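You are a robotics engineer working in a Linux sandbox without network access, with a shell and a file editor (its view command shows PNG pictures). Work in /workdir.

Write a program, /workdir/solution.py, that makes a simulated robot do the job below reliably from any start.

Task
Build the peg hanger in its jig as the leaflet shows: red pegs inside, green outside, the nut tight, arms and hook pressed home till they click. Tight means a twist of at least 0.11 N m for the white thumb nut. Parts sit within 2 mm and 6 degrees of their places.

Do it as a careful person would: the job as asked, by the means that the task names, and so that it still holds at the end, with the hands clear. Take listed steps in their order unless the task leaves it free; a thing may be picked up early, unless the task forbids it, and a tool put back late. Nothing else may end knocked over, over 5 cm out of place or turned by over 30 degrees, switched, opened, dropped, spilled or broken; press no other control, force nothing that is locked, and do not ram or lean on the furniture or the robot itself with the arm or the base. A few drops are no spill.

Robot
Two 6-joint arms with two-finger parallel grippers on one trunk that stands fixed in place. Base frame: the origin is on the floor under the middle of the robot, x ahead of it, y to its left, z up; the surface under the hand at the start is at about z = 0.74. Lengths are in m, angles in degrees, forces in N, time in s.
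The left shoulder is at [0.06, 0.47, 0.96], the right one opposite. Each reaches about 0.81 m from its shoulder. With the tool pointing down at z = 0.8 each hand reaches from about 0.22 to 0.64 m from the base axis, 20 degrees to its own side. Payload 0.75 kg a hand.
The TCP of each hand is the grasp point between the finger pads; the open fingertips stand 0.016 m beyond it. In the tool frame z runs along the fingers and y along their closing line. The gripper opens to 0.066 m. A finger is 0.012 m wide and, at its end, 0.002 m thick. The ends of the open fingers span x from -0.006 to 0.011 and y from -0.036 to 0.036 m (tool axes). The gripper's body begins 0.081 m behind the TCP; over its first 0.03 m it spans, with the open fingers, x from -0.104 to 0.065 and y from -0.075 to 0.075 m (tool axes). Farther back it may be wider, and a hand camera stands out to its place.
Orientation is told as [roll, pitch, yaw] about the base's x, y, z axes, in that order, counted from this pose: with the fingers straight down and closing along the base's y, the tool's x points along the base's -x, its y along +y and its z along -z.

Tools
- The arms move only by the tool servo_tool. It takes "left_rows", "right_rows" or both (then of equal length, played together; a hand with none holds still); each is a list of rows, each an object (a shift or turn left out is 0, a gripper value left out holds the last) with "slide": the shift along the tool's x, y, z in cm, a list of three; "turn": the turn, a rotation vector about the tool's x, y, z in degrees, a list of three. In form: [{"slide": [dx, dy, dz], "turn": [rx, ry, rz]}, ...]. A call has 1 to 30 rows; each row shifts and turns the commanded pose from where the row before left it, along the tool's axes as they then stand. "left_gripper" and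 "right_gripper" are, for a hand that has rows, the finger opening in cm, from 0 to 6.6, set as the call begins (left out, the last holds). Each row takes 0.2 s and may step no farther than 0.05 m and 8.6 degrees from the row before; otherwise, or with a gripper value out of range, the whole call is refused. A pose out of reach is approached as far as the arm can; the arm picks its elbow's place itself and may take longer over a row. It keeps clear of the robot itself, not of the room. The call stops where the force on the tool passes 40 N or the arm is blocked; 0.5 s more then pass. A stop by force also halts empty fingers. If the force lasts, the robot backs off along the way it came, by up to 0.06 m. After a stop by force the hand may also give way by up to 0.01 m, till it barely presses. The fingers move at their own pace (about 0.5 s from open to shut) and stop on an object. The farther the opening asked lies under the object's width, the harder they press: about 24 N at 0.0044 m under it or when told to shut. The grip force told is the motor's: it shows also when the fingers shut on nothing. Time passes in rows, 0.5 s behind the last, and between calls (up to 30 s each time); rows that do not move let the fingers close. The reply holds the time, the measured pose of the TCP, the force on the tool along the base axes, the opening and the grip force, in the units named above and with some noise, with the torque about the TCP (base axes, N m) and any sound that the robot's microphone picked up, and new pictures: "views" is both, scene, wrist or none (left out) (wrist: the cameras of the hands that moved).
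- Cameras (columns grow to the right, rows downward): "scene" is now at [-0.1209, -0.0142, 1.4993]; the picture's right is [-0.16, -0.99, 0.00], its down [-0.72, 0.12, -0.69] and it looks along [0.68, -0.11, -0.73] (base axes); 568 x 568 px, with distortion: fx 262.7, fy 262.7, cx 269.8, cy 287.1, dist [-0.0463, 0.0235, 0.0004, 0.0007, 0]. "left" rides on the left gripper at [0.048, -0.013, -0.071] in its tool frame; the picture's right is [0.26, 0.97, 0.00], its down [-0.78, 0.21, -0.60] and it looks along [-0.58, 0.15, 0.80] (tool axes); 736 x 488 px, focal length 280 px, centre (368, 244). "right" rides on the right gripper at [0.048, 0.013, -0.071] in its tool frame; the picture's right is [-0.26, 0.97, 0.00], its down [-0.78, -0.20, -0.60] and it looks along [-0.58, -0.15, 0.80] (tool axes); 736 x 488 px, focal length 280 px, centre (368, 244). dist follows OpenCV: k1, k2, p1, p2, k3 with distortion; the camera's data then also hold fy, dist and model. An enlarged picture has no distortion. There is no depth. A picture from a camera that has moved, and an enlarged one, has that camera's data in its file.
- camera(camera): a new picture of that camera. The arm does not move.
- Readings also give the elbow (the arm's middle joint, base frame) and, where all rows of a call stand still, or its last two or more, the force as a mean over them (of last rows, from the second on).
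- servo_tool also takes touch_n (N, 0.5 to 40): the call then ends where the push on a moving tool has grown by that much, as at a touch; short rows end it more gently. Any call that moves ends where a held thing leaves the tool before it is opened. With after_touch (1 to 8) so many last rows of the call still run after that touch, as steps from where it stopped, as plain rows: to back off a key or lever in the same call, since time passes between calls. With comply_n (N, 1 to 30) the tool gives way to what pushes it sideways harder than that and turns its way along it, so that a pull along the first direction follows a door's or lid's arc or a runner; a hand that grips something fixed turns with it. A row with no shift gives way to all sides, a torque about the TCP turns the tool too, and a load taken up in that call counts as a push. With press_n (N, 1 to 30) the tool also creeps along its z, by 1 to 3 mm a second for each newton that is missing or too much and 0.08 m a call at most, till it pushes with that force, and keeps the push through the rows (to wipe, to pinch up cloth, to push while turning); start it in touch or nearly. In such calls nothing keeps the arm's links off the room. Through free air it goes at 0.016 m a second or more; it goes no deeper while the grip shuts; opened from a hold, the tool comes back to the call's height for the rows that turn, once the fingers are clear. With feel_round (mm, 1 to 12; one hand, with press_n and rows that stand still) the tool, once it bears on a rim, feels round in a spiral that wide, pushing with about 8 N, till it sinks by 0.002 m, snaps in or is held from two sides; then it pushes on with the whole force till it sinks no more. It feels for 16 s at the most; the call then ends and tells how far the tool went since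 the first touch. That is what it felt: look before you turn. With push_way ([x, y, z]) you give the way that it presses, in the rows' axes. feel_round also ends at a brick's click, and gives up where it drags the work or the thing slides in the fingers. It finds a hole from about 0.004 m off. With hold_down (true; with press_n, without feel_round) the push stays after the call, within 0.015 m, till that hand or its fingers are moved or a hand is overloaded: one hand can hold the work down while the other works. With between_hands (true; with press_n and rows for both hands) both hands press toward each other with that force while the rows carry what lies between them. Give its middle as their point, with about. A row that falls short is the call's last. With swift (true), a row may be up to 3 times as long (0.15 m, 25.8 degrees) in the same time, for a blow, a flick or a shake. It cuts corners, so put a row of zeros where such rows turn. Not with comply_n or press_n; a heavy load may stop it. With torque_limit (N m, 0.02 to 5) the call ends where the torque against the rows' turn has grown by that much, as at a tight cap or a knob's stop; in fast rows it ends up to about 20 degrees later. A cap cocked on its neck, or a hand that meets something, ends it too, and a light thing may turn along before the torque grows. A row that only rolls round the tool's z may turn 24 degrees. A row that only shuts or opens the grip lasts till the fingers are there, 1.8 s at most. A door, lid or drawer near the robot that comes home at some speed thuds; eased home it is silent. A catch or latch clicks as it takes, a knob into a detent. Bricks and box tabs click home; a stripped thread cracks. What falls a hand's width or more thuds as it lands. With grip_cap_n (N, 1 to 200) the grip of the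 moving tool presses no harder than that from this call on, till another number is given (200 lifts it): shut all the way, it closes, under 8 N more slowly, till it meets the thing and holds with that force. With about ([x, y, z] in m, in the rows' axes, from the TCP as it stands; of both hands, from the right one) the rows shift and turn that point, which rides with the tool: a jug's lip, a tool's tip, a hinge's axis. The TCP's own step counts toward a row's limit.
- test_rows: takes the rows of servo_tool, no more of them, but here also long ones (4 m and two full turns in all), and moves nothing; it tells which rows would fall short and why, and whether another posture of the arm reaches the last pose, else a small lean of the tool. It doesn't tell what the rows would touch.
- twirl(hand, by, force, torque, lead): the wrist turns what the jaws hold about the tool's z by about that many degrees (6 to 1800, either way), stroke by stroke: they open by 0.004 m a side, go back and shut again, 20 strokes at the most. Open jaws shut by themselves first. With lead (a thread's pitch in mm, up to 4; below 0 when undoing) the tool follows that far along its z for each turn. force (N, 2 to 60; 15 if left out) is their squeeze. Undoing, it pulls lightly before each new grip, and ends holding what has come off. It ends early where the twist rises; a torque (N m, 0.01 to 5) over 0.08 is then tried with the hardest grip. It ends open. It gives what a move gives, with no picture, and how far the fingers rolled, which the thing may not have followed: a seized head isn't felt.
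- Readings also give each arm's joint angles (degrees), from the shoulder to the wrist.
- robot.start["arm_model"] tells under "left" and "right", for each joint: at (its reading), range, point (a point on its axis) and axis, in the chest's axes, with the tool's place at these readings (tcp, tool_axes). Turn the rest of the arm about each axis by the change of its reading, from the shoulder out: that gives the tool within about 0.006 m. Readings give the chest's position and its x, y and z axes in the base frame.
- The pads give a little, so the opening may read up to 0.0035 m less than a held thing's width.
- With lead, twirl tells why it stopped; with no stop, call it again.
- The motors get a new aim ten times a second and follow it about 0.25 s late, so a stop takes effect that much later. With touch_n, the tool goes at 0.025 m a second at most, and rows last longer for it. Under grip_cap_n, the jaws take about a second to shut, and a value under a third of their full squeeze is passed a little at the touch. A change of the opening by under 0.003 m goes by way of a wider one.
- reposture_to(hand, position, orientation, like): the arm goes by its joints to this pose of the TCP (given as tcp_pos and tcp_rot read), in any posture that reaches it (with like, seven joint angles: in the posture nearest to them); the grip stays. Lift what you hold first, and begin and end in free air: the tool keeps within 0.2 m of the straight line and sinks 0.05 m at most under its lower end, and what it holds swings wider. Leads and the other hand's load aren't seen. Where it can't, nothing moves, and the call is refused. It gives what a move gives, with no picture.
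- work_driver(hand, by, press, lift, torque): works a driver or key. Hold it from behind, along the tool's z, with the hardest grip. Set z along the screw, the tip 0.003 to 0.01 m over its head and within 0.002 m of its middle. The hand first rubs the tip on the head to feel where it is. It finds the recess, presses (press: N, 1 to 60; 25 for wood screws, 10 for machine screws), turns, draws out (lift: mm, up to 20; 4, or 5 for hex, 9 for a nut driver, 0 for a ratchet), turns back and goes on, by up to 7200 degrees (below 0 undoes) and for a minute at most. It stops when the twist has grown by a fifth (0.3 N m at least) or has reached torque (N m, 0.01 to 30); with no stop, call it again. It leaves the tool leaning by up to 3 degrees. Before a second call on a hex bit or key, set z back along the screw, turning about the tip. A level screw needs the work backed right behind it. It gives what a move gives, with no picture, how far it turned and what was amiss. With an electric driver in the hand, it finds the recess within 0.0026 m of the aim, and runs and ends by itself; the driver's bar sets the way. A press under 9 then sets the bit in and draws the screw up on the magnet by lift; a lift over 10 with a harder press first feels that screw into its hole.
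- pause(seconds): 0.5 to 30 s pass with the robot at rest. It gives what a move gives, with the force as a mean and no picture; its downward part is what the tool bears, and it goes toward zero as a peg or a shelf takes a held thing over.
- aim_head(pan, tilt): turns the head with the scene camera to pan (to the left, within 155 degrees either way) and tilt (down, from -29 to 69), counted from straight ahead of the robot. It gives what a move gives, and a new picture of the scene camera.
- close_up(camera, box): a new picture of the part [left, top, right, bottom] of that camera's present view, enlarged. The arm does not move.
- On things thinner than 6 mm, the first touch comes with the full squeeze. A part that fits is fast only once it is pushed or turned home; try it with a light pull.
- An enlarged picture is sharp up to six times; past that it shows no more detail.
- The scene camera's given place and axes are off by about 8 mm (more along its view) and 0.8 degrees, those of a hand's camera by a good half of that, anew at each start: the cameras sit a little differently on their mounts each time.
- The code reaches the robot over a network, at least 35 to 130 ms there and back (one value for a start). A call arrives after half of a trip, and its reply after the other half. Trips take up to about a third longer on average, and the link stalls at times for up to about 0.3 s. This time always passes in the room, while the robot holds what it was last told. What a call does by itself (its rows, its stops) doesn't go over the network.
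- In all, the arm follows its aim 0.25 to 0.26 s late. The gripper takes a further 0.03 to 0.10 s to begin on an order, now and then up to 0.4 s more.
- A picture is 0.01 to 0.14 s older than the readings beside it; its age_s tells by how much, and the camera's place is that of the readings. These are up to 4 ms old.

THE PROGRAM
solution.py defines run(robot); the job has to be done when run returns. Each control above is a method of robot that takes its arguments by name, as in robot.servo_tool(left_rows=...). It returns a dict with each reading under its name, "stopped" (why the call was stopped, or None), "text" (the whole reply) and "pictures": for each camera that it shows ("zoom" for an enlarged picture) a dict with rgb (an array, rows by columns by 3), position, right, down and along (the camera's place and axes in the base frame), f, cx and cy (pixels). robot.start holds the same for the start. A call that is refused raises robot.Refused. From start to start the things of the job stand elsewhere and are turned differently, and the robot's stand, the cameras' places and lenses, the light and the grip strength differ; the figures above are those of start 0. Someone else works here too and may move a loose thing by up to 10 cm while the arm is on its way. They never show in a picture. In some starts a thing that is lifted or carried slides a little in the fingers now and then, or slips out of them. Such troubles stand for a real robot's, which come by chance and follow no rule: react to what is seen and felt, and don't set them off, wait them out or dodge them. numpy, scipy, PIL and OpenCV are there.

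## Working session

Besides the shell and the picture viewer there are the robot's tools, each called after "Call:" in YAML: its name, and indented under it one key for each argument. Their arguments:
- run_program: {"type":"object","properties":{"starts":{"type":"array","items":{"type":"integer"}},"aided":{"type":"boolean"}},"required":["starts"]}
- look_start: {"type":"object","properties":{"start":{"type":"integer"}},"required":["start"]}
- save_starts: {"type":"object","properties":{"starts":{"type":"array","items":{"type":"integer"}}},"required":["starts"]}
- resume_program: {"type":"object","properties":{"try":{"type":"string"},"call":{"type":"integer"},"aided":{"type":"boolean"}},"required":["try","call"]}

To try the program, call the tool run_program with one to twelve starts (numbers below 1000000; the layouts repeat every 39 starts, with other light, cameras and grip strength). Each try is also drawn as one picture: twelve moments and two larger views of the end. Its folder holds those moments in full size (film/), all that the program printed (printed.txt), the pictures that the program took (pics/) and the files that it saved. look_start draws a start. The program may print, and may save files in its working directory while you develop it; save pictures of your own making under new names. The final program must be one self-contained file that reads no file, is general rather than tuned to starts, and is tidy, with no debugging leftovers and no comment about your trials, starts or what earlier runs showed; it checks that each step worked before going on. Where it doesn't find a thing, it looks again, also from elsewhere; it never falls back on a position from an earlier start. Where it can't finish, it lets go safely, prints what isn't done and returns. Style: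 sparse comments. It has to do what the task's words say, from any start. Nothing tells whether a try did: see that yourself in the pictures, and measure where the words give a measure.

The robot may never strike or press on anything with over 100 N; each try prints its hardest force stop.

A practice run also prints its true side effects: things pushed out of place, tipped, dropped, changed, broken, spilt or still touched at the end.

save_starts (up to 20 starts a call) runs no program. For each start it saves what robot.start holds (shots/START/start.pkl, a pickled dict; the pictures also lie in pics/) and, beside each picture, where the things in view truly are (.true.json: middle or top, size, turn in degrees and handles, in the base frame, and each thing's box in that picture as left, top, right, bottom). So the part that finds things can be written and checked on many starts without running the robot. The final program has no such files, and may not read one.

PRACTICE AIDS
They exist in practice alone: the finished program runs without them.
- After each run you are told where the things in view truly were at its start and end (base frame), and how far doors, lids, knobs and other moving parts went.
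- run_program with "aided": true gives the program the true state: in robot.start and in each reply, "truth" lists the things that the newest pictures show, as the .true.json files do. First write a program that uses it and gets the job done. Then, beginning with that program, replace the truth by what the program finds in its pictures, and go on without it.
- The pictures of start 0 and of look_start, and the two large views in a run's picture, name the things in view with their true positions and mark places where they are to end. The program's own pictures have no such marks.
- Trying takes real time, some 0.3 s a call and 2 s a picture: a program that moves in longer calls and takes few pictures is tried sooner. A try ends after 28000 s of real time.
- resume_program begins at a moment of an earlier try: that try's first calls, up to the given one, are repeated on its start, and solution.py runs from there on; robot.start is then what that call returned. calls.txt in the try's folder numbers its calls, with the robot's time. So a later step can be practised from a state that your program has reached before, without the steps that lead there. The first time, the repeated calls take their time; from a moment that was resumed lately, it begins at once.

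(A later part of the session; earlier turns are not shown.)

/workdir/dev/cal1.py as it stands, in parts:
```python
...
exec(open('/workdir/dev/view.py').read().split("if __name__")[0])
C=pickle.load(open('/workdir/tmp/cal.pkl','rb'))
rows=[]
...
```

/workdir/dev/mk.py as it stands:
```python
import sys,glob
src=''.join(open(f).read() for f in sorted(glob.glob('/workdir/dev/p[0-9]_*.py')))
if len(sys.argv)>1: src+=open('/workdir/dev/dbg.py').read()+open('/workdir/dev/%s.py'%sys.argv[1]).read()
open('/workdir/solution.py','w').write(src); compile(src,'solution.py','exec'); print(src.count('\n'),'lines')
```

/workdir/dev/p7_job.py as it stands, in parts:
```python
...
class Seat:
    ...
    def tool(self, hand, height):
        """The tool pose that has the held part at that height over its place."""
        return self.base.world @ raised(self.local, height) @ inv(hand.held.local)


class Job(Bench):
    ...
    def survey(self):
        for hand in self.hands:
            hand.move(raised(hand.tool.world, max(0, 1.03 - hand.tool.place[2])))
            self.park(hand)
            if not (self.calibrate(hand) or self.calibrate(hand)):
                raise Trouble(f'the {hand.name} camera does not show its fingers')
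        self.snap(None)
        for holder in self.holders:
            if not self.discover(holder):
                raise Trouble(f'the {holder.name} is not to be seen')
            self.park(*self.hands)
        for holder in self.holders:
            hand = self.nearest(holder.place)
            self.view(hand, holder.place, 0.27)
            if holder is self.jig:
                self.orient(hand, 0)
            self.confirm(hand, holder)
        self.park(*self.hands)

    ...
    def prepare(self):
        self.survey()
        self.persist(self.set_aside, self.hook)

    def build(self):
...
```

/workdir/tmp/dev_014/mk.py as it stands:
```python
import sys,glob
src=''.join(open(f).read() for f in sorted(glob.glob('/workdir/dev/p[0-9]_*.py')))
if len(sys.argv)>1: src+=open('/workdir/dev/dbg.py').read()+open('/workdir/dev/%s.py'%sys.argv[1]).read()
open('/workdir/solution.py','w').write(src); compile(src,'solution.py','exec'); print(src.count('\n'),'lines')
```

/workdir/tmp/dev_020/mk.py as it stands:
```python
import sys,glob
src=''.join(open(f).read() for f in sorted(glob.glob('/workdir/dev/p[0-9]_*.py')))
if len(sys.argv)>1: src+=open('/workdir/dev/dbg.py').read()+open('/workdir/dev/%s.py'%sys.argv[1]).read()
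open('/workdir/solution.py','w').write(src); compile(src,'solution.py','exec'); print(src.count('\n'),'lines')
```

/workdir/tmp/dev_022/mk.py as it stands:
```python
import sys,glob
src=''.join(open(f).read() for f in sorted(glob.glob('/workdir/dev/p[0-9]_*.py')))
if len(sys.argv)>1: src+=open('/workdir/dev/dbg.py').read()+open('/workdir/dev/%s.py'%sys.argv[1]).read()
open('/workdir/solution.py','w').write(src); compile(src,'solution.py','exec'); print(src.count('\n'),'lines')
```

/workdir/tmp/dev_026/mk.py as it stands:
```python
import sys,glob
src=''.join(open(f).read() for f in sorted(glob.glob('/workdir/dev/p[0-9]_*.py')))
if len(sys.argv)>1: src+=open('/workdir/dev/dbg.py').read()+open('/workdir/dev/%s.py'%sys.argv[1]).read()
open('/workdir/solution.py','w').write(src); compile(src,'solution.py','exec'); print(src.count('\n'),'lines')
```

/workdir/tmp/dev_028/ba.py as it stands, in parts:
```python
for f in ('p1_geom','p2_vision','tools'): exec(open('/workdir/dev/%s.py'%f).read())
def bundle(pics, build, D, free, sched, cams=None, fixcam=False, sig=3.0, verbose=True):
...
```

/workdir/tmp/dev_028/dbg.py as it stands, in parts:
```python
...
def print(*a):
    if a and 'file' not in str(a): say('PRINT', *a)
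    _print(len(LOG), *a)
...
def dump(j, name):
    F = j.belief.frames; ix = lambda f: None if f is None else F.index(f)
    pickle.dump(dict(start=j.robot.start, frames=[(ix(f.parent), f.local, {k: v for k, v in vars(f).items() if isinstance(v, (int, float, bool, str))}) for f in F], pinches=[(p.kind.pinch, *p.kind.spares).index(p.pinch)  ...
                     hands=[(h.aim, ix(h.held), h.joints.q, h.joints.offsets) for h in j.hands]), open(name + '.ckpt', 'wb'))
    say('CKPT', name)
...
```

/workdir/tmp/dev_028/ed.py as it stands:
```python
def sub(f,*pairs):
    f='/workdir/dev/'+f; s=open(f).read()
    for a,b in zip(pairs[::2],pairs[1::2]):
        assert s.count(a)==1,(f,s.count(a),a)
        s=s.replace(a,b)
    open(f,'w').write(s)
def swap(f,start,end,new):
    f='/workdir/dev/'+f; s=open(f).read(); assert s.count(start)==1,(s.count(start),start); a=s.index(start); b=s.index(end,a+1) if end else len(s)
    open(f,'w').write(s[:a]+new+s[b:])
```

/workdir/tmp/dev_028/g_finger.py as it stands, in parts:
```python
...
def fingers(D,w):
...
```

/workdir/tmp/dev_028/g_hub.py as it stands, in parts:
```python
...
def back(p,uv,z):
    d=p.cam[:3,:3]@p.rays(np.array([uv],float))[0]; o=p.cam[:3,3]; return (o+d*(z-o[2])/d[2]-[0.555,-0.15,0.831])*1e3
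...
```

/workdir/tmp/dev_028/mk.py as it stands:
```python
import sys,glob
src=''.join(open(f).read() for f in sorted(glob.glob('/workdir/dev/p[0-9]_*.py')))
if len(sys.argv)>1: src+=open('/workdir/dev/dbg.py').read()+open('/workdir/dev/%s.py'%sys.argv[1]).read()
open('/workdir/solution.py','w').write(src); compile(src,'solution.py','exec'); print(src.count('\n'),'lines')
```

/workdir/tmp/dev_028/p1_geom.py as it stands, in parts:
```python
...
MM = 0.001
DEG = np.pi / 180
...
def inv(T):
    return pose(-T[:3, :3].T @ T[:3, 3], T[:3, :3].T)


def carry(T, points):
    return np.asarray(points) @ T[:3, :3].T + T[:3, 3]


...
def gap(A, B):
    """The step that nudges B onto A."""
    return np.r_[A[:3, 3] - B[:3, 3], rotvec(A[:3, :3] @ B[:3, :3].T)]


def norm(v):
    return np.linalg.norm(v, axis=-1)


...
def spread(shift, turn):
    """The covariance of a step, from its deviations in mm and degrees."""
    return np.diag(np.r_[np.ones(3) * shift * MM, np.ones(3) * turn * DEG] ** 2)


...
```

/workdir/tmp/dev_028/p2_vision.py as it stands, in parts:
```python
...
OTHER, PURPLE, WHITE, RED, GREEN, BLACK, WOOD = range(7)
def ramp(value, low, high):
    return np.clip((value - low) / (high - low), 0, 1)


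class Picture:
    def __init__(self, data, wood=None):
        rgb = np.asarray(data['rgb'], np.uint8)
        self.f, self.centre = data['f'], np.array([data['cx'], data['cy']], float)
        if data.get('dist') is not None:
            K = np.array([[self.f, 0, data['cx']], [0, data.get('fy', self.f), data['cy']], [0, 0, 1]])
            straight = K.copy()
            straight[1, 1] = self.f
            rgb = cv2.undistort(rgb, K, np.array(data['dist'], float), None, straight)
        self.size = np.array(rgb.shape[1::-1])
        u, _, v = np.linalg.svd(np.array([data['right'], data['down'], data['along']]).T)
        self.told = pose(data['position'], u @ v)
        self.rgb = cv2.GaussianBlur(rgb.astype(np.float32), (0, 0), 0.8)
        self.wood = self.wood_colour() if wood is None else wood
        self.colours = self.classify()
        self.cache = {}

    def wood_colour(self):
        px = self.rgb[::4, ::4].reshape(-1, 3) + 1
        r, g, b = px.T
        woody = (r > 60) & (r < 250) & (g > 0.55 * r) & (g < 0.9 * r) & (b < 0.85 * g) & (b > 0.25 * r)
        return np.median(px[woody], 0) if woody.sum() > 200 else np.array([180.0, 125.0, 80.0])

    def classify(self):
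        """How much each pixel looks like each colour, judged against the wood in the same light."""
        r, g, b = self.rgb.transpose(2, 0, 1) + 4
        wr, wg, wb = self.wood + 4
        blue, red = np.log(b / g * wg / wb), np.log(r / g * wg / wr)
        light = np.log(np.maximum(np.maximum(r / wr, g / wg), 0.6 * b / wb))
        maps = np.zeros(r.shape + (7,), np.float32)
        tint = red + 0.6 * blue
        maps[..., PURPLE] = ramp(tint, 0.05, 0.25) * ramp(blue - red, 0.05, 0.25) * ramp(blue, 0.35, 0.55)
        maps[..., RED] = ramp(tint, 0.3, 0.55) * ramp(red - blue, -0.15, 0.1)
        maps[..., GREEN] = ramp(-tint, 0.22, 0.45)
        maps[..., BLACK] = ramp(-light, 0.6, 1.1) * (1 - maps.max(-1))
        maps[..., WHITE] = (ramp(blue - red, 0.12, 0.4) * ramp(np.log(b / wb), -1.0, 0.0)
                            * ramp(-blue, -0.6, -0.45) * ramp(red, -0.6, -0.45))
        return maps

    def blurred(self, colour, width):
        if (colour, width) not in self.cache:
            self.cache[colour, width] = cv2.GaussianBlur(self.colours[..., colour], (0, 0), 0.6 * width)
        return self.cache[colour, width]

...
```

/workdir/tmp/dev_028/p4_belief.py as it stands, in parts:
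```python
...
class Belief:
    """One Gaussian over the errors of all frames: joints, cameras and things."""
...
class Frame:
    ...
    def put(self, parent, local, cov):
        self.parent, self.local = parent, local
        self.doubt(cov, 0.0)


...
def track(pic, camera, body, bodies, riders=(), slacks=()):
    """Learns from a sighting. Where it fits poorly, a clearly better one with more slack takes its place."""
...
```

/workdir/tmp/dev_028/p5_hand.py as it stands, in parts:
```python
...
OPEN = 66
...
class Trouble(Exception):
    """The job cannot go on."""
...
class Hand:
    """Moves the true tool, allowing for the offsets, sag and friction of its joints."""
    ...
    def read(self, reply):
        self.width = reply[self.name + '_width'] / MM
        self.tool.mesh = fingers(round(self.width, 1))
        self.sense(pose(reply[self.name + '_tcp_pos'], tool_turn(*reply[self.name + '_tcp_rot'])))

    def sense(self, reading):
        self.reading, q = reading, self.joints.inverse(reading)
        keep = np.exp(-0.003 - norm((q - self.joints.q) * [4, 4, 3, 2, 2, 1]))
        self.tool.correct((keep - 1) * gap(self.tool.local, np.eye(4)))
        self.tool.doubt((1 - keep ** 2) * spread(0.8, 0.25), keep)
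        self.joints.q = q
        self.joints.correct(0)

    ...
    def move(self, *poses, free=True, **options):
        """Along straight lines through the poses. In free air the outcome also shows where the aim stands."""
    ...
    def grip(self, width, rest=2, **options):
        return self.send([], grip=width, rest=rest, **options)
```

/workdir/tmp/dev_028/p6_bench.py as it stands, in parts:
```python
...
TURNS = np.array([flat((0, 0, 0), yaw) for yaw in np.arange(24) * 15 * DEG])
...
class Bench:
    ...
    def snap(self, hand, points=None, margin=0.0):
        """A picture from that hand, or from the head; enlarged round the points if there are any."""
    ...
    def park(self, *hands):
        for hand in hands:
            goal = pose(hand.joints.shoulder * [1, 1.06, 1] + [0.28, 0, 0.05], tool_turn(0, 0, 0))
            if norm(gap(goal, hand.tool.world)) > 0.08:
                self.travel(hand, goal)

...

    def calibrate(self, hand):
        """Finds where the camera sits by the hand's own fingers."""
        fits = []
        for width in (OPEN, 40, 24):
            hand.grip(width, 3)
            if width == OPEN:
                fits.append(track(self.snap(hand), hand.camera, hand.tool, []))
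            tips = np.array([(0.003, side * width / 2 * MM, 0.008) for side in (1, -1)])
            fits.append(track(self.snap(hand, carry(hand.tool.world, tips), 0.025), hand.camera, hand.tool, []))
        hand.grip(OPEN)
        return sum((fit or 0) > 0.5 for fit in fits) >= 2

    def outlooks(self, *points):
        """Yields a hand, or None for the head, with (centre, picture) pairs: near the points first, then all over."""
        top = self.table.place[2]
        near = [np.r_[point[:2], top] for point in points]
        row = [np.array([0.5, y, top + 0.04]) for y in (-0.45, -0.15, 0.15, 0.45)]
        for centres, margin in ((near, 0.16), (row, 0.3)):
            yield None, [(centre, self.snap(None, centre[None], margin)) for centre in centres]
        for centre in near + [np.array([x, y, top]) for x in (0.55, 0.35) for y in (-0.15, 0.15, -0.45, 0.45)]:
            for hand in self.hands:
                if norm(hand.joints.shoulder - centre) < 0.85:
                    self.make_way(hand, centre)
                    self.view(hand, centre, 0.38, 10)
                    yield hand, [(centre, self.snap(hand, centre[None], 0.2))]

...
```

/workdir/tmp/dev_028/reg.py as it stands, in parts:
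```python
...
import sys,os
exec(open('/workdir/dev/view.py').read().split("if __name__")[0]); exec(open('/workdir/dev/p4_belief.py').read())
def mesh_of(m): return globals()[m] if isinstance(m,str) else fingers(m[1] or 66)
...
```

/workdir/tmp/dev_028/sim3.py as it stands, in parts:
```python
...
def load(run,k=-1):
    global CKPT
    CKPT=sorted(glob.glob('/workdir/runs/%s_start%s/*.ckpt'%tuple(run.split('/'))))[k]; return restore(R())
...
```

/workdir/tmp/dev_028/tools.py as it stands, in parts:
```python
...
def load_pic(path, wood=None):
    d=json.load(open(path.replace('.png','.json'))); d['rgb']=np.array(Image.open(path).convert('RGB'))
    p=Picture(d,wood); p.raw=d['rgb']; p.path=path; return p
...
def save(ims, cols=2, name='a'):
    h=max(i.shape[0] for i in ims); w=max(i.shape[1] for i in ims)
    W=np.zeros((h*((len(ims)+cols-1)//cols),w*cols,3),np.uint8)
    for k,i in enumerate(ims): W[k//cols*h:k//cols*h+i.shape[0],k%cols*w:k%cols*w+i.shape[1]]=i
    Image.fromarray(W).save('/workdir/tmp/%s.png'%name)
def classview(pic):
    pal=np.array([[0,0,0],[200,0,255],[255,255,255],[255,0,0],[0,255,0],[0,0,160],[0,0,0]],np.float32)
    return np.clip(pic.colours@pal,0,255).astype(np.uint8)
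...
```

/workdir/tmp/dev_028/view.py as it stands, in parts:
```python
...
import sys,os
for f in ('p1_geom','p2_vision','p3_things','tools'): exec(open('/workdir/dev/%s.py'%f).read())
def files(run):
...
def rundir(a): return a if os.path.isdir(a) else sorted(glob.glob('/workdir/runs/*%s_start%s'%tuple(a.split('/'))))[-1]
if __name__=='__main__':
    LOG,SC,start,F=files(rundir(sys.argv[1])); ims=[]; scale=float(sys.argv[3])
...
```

```bash
cd /workdir/dev; cat > cal2.py <<'EOF'
import sys,os,re
for f in ('p1_geom','p2_vision','p3_things','p4_belief','p5_hand','tools'): exec(open('/workdir/dev/%s.py'%f).read())
C=pickle.load(open('/workdir/tmp/cal.pkl','rb'))
def data(path):
    d=json.load(open(path.replace('.png','.json'))); d['rgb']=np.array(Image.open(path).convert('RGB')); return d
def calib(key, make):
    s,name=key; r=C[key]; B=Belief(); hand=Hand(name,r['start'],B,None); fits=[]; wood=None
    for f,w in zip(r['files'],r['widths']):
        d=data(f); pic,wood=make(d,wood)
        hand.tool.mesh=fingers(round(w/MM,1)); hand.sense(pic.told@inv(hand.mount))
        fits.append(track(pic,hand.camera,hand.tool,[]) or 0)
    return np.array(fits), gap(hand.camera.local,hand.mount)/np.r_[[MM]*3,[DEG]*3]
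def plain(d,wood):
    p=Picture(d,wood); return p,p.wood
def lenient(k):
    def make(d,wood):
        wood=Picture(d).wood if wood is None else wood
        return Picture(d,wood*k),wood
    return make
def neutral(d,wood):
    p=Picture(d,wood)
    r,g,b=p.rgb.transpose(2,0,1)+4; wr,wg,wb=p.wood+4
    blue,red=np.log(b/g*wg/wb),np.log(r/g*wg/wr); light=np.log(np.maximum(np.maximum(r/wr,g/wg),0.6*b/wb))
    p.colours[...,BLACK]=np.maximum(ramp(-light,.6,1.1),ramp(-light,.2,.5)*ramp(blue-red,.15,.35))
    return p,p.wood
V=dict(plain=plain,l14=lenient(1.4),l17=lenient(1.7),neutral=neutral)
if __name__=='__main__':
    from multiprocessing import Pool
    def job(a): return calib(a[0],V[a[1]])
    for v in sys.argv[1:]:
        with Pool(2) as P: R=dict(zip(C,P.map(job,[(k,v) for k in C])))
        pickle.dump(R,open('/workdir/tmp/cal_%s.pkl'%v,'wb'))
        F=np.array([r[0] for r in R.values()]); print(v,'mean',F.mean(0),'min',F.min(0),'p5',np.percentile(F,5,axis=0))
        for k,(f,m) in R.items():
            ref=C[k]['mount']; e=np.nan if ref is None else norm((m-ref)[:3])
            if f.min()<0.6 or e>1.5: print('  ',k,f,m,'off %.1f'%e)
EOF
export OMP_NUM_THREADS=1 OPENBLAS_NUM_THREADS=1; time python3 cal2.py plain l14 neutral
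```

```text
plain mean [0.98 0.98 0.94 0.85] min [0.02 0.03 0.   0.  ] p5 [0.97 0.97 0.7  0.69]
   (3, 'left') [1.   1.   0.7  0.58] [ 0.99 -2.78  0.3  -0.21 -0.15 -0.13] off 0.3
   (118, 'left') [0.88 0.7  0.31 0.27] [-7.14  3.51  9.48  0.34 -0.1   0.78] off 1.8
   (120, 'left') [0.02 0.03 0.   0.  ] [0. 0. 0. 0. 0. 0.] off 0.0
l14 mean [0.98 0.99 0.99 0.98] min [0.08 0.04 0.03 0.03] p5 [0.97 0.98 0.98 0.97]
   (118, 'left') [0.97 0.99 0.96 0.97] [-5.25 -1.32  2.12 -0.01 -0.04 -0.42] off 7.2
   (120, 'left') [0.08 0.04 0.03 0.03] [0. 0. 0. 0. 0. 0.] off 0.0
neutral mean [0.98 0.98 0.97 0.94] min [0.03 0.03 0.   0.  ] p5 [0.97 0.98 0.83 0.74]
   (118, 'left') [1.   0.99 0.98 0.99] [-5.24 -1.3   2.1   0.   -0.05 -0.42] off 7.2
   (120, 'left') [0.03 0.03 0.   0.  ] [0. 0. 0. 0. 0. 0.] off 0.0
real	0m59.501s
user	1m46.633s
sys	0m4.022s
```

```bash
cd /workdir/dev; cat ed.py; python3 - <<'EOF'
import re
s=open('p2_vision.py').read()
old=s[s.index("        self.rgb = cv2.GaussianBlur(rgb.astype"):s.index("        maps = np.zeros(r.shape")]
new='''        self.rgb = cv2.GaussianBlur(rgb.astype(np.float32), (0, 0), 0.8)
        self.wood = self.wood_colour() if wood is None else wood
        self.classify()
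        self.cache = {}

    def unclipped(self):
        """The three channels, with the red that overexposure has cut off from warm colours put back."""
        r, g, b = self.rgb.transpose(2, 0, 1)
        return r + ramp(r, 246, 254) * np.maximum(g * (g / (b + 1)) ** 0.75 - r, 0), g, b

    def wood_colour(self):
        r, g, b = (channel[::4, ::4].ravel() + 1 for channel in self.unclipped())
        woody = (r > 60) & (g > 0.55 * r) & (g < 0.9 * r) & (b < 0.85 * g) & (b > 0.25 * r)
        if woody.sum() < 200:
            return np.array([180.0, 125.0, 80.0])
        woody &= r > 0.45 * np.percentile(r[woody], 85)
        return np.median(np.c_[r, g, b][woody], 0)

    def classify(self):
        """How much each pixel looks like each colour, judged against the wood in the same light."""
        r, g, b = (channel + 4 for channel in self.unclipped())
        wr, wg, wb = (self.wood + 4).tolist()
        blue, red = np.log(b / g * wg / wb), np.log(r / g * wg / wr)
        self.shade = -np.log(np.maximum(np.maximum(r / wr, g / wg), 0.6 * b / wb))
'''
s=s.replace(old,new)
s=s.replace("ramp(-light, 0.6, 1.1)","ramp(self.shade, 0.6, 1.1)")
s=s.replace("        maps = np.zeros(r.shape + (7,), np.float32)\n","        self.colours = maps = np.zeros(r.shape + (7,), np.float32)\n")
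s=s.replace("""* ramp(red, -0.6, -0.45))
        return maps
""","""* ramp(red, -0.6, -0.45))

    def silhouette(self):
        \"\"\"Takes all that is darker than the wood for black, as the fingers' lit faces are.\"\"\"
        self.colours[..., BLACK] = ramp(self.shade, 0.25, 0.75)
        return self
""")
open('p2_vision.py','w').write(s)
s=open('cal2.py').read()
s=s.replace("V=dict(","""def sil(gain=1,low=.25,high=.75):
    def make(d,wood):
        d=dict(d,rgb=np.clip(d['rgb']*gain,0,255).astype(np.uint8)); p=Picture(d,wood); p.colours[...,BLACK]=ramp(p.shade,low,high); return p,p.wood
    return make
V=dict(sil=sil(),sil2=sil(1,.15,.65),sil3=sil(1,.35,.85),bright=sil(1.35),dark=sil(.7),""")
open('cal2.py','w').write(s)
EOF
export OMP_NUM_THREADS=1 OPENBLAS_NUM_THREADS=1; time python3 cal2.py sil sil2 sil3 bright dark
```

```text
def sub(f,*pairs):
    f='/workdir/dev/'+f; s=open(f).read()
    for a,b in zip(pairs[::2],pairs[1::2]):
        assert s.count(a)==1,(f,s.count(a),a)
        s=s.replace(a,b)
    open(f,'w').write(s)
def swap(f,start,end,new):
    f='/workdir/dev/'+f; s=open(f).read(); assert s.count(start)==1,(s.count(start),start); a=s.index(start); b=s.index(end,a+1) if end else len(s)
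    open(f,'w').write(s[:a]+new+s[b:])
sil mean [0.99 1.   1.   0.99] min [0.94 0.98 0.97 0.79] p5 [0.97 0.98 0.99 0.98]
   (118, 'left') [0.98 1.   0.97 0.98] [-5.26 -1.32  2.15 -0.01 -0.05 -0.43] off 7.2
   (120, 'left') [0.98 1.   1.   1.  ] [-0.14 -7.05 -5.62  0.18 -0.2   0.55] off 9.0
sil2 mean [0.99 1.   1.   0.99] min [0.95 0.98 0.96 0.93] p5 [0.97 0.98 0.98 0.98]
   (118, 'left') [0.98 1.   0.96 0.99] [-5.25 -1.29  2.17  0.01 -0.05 -0.42] off 7.2
   (120, 'left') [0.98 1.   1.   1.  ] [-0.13 -7.05 -5.65  0.18 -0.2   0.55] off 9.0
sil3 mean [0.99 1.   1.   0.99] min [0.95 0.98 0.96 0.74] p5 [0.97 0.98 0.98 0.97]
   (118, 'left') [0.98 1.   0.96 0.81] [-5.27 -1.34  2.17 -0.03 -0.05 -0.43] off 7.2
   (120, 'left') [0.98 0.99 1.   0.93] [-0.13 -7.09 -5.68  0.16 -0.19  0.55] off 9.1
bright mean [0.99 1.   1.   0.99] min [0.96 0.97 0.96 0.78] p5 [0.97 0.98 0.99 0.98]
   (118, 'left') [0.99 1.   0.96 0.98] [-5.26 -1.3   2.17 -0.   -0.05 -0.42] off 7.2
   (120, 'left') [0.98 1.   1.   0.91] [-0.14 -6.97 -5.54  0.19 -0.22  0.58] off 8.9
dark mean [0.99 1.   1.   0.99] min [0.96 0.97 0.97 0.8 ] p5 [0.97 0.98 0.98 0.97]
   (118, 'left') [0.99 0.99 0.97 0.97] [-5.26 -1.34  2.13 -0.02 -0.04 -0.43] off 7.2
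   (120, 'left') [0.97 0.99 1.   1.  ] [-0.12 -7.07 -5.64  0.17 -0.21  0.55] off 9.0
real	1m43.259s
user	3m8.343s
sys	0m8.265s
```

```bash
cd /workdir/dev; python3 - <<'EOF'
from ed import *
sub('p2_vision.py',"ramp(self.shade, 0.25, 0.75)","ramp(self.shade, 0.15, 0.65)")
swap('p6_bench.py',"    def calibrate(self, hand):","    def outlooks(",'''    def calibrate(self, hand):
        """Finds where the camera sits by the hand's own fingers, against a new background if they fit poorly."""
        def fit(*part):
            return track(self.snap(hand, *part).silhouette(), hand.camera, hand.tool, []) or 0

        for enough in (0.85, 0.7, 0.5):
            hand.camera.put(hand.tool, hand.mount, spread(7, 0.5))
            hand.grip(OPEN, 3)
            fits = [fit()]
            for width in (OPEN, 40, 24):
                if width < OPEN:
                    hand.grip(width, 3)
                tips = np.array([(0.003, side * width / 2 * MM, 0.008) for side in (1, -1)])
                fits.append(fit(carry(hand.tool.world, tips), 0.025))
            hand.grip(OPEN)
            if np.mean(fits) > enough:
                return self.park(hand)
            hand.move(hand.tool.world @ TURNS[3], rest=2)
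        raise Trouble(f'the {hand.name} camera does not show its fingers')

''')
sub('p7_job.py',"""            if not (self.calibrate(hand) or self.calibrate(hand)):
                raise Trouble(f'the {hand.name} camera does not show its fingers')
""","""            self.calibrate(hand)
""")
EOF
cat > cal3.py <<'EOF'
import sys,os,re
for f in ('p1_geom','p2_vision','p3_things','tools'): exec(open('/workdir/dev/%s.py'%f).read())
ims=[]
for a in sys.argv[1:]:
    s,n=a.split('/'); p=load_pic('/workdir/shots/%s/pics/000_%s.png'%(s,n)) if os.path.isdir('/workdir/shots/'+s) else load_pic('/workdir/runs/028_start%s/pics/000_%s.png'%(s,n))
    print(a,p.wood)
    ims+=[cv2.resize(i,(490,325),interpolation=cv2.INTER_AREA) for i in (p.raw,classview(p))]
save(ims[::2]+ims[1::2],len(ims)//2)
EOF
python3 cal3.py 120/left 164/scene 273/scene
```

```text
120/left [300.91 229.92 155.5 ]
164/scene [236.11 180.6  121.99]
273/scene [123.36  89.65  62.43]
```

View /workdir/tmp/a.png

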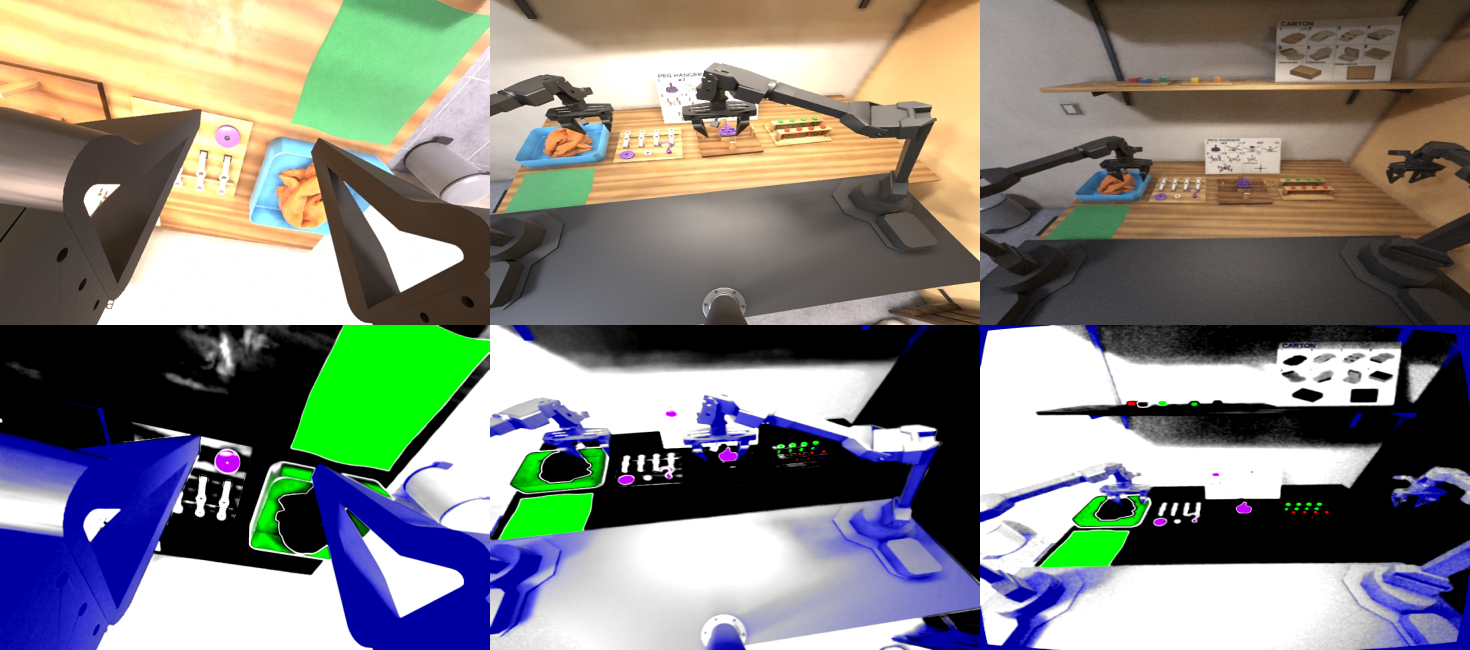

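```bash
cd /workdir/dev; cat > e14.py <<'EOF'
_sil = Picture.silhouette
BAD = []
def silhouette(s):
    _sil(s)
    if BAD: BAD.pop(); s.colours[..., BLACK] = 0
    return s
Picture.silhouette = silhouette
def main(j):
    if int(j.robot.start['left_tcp_pos'][0] * 1e4) % 3 == 0: BAD.extend([1] * 4)
    j.prepare(); j.build()
EOF
python3 mk.py e14
```

```text
2024 lines
```

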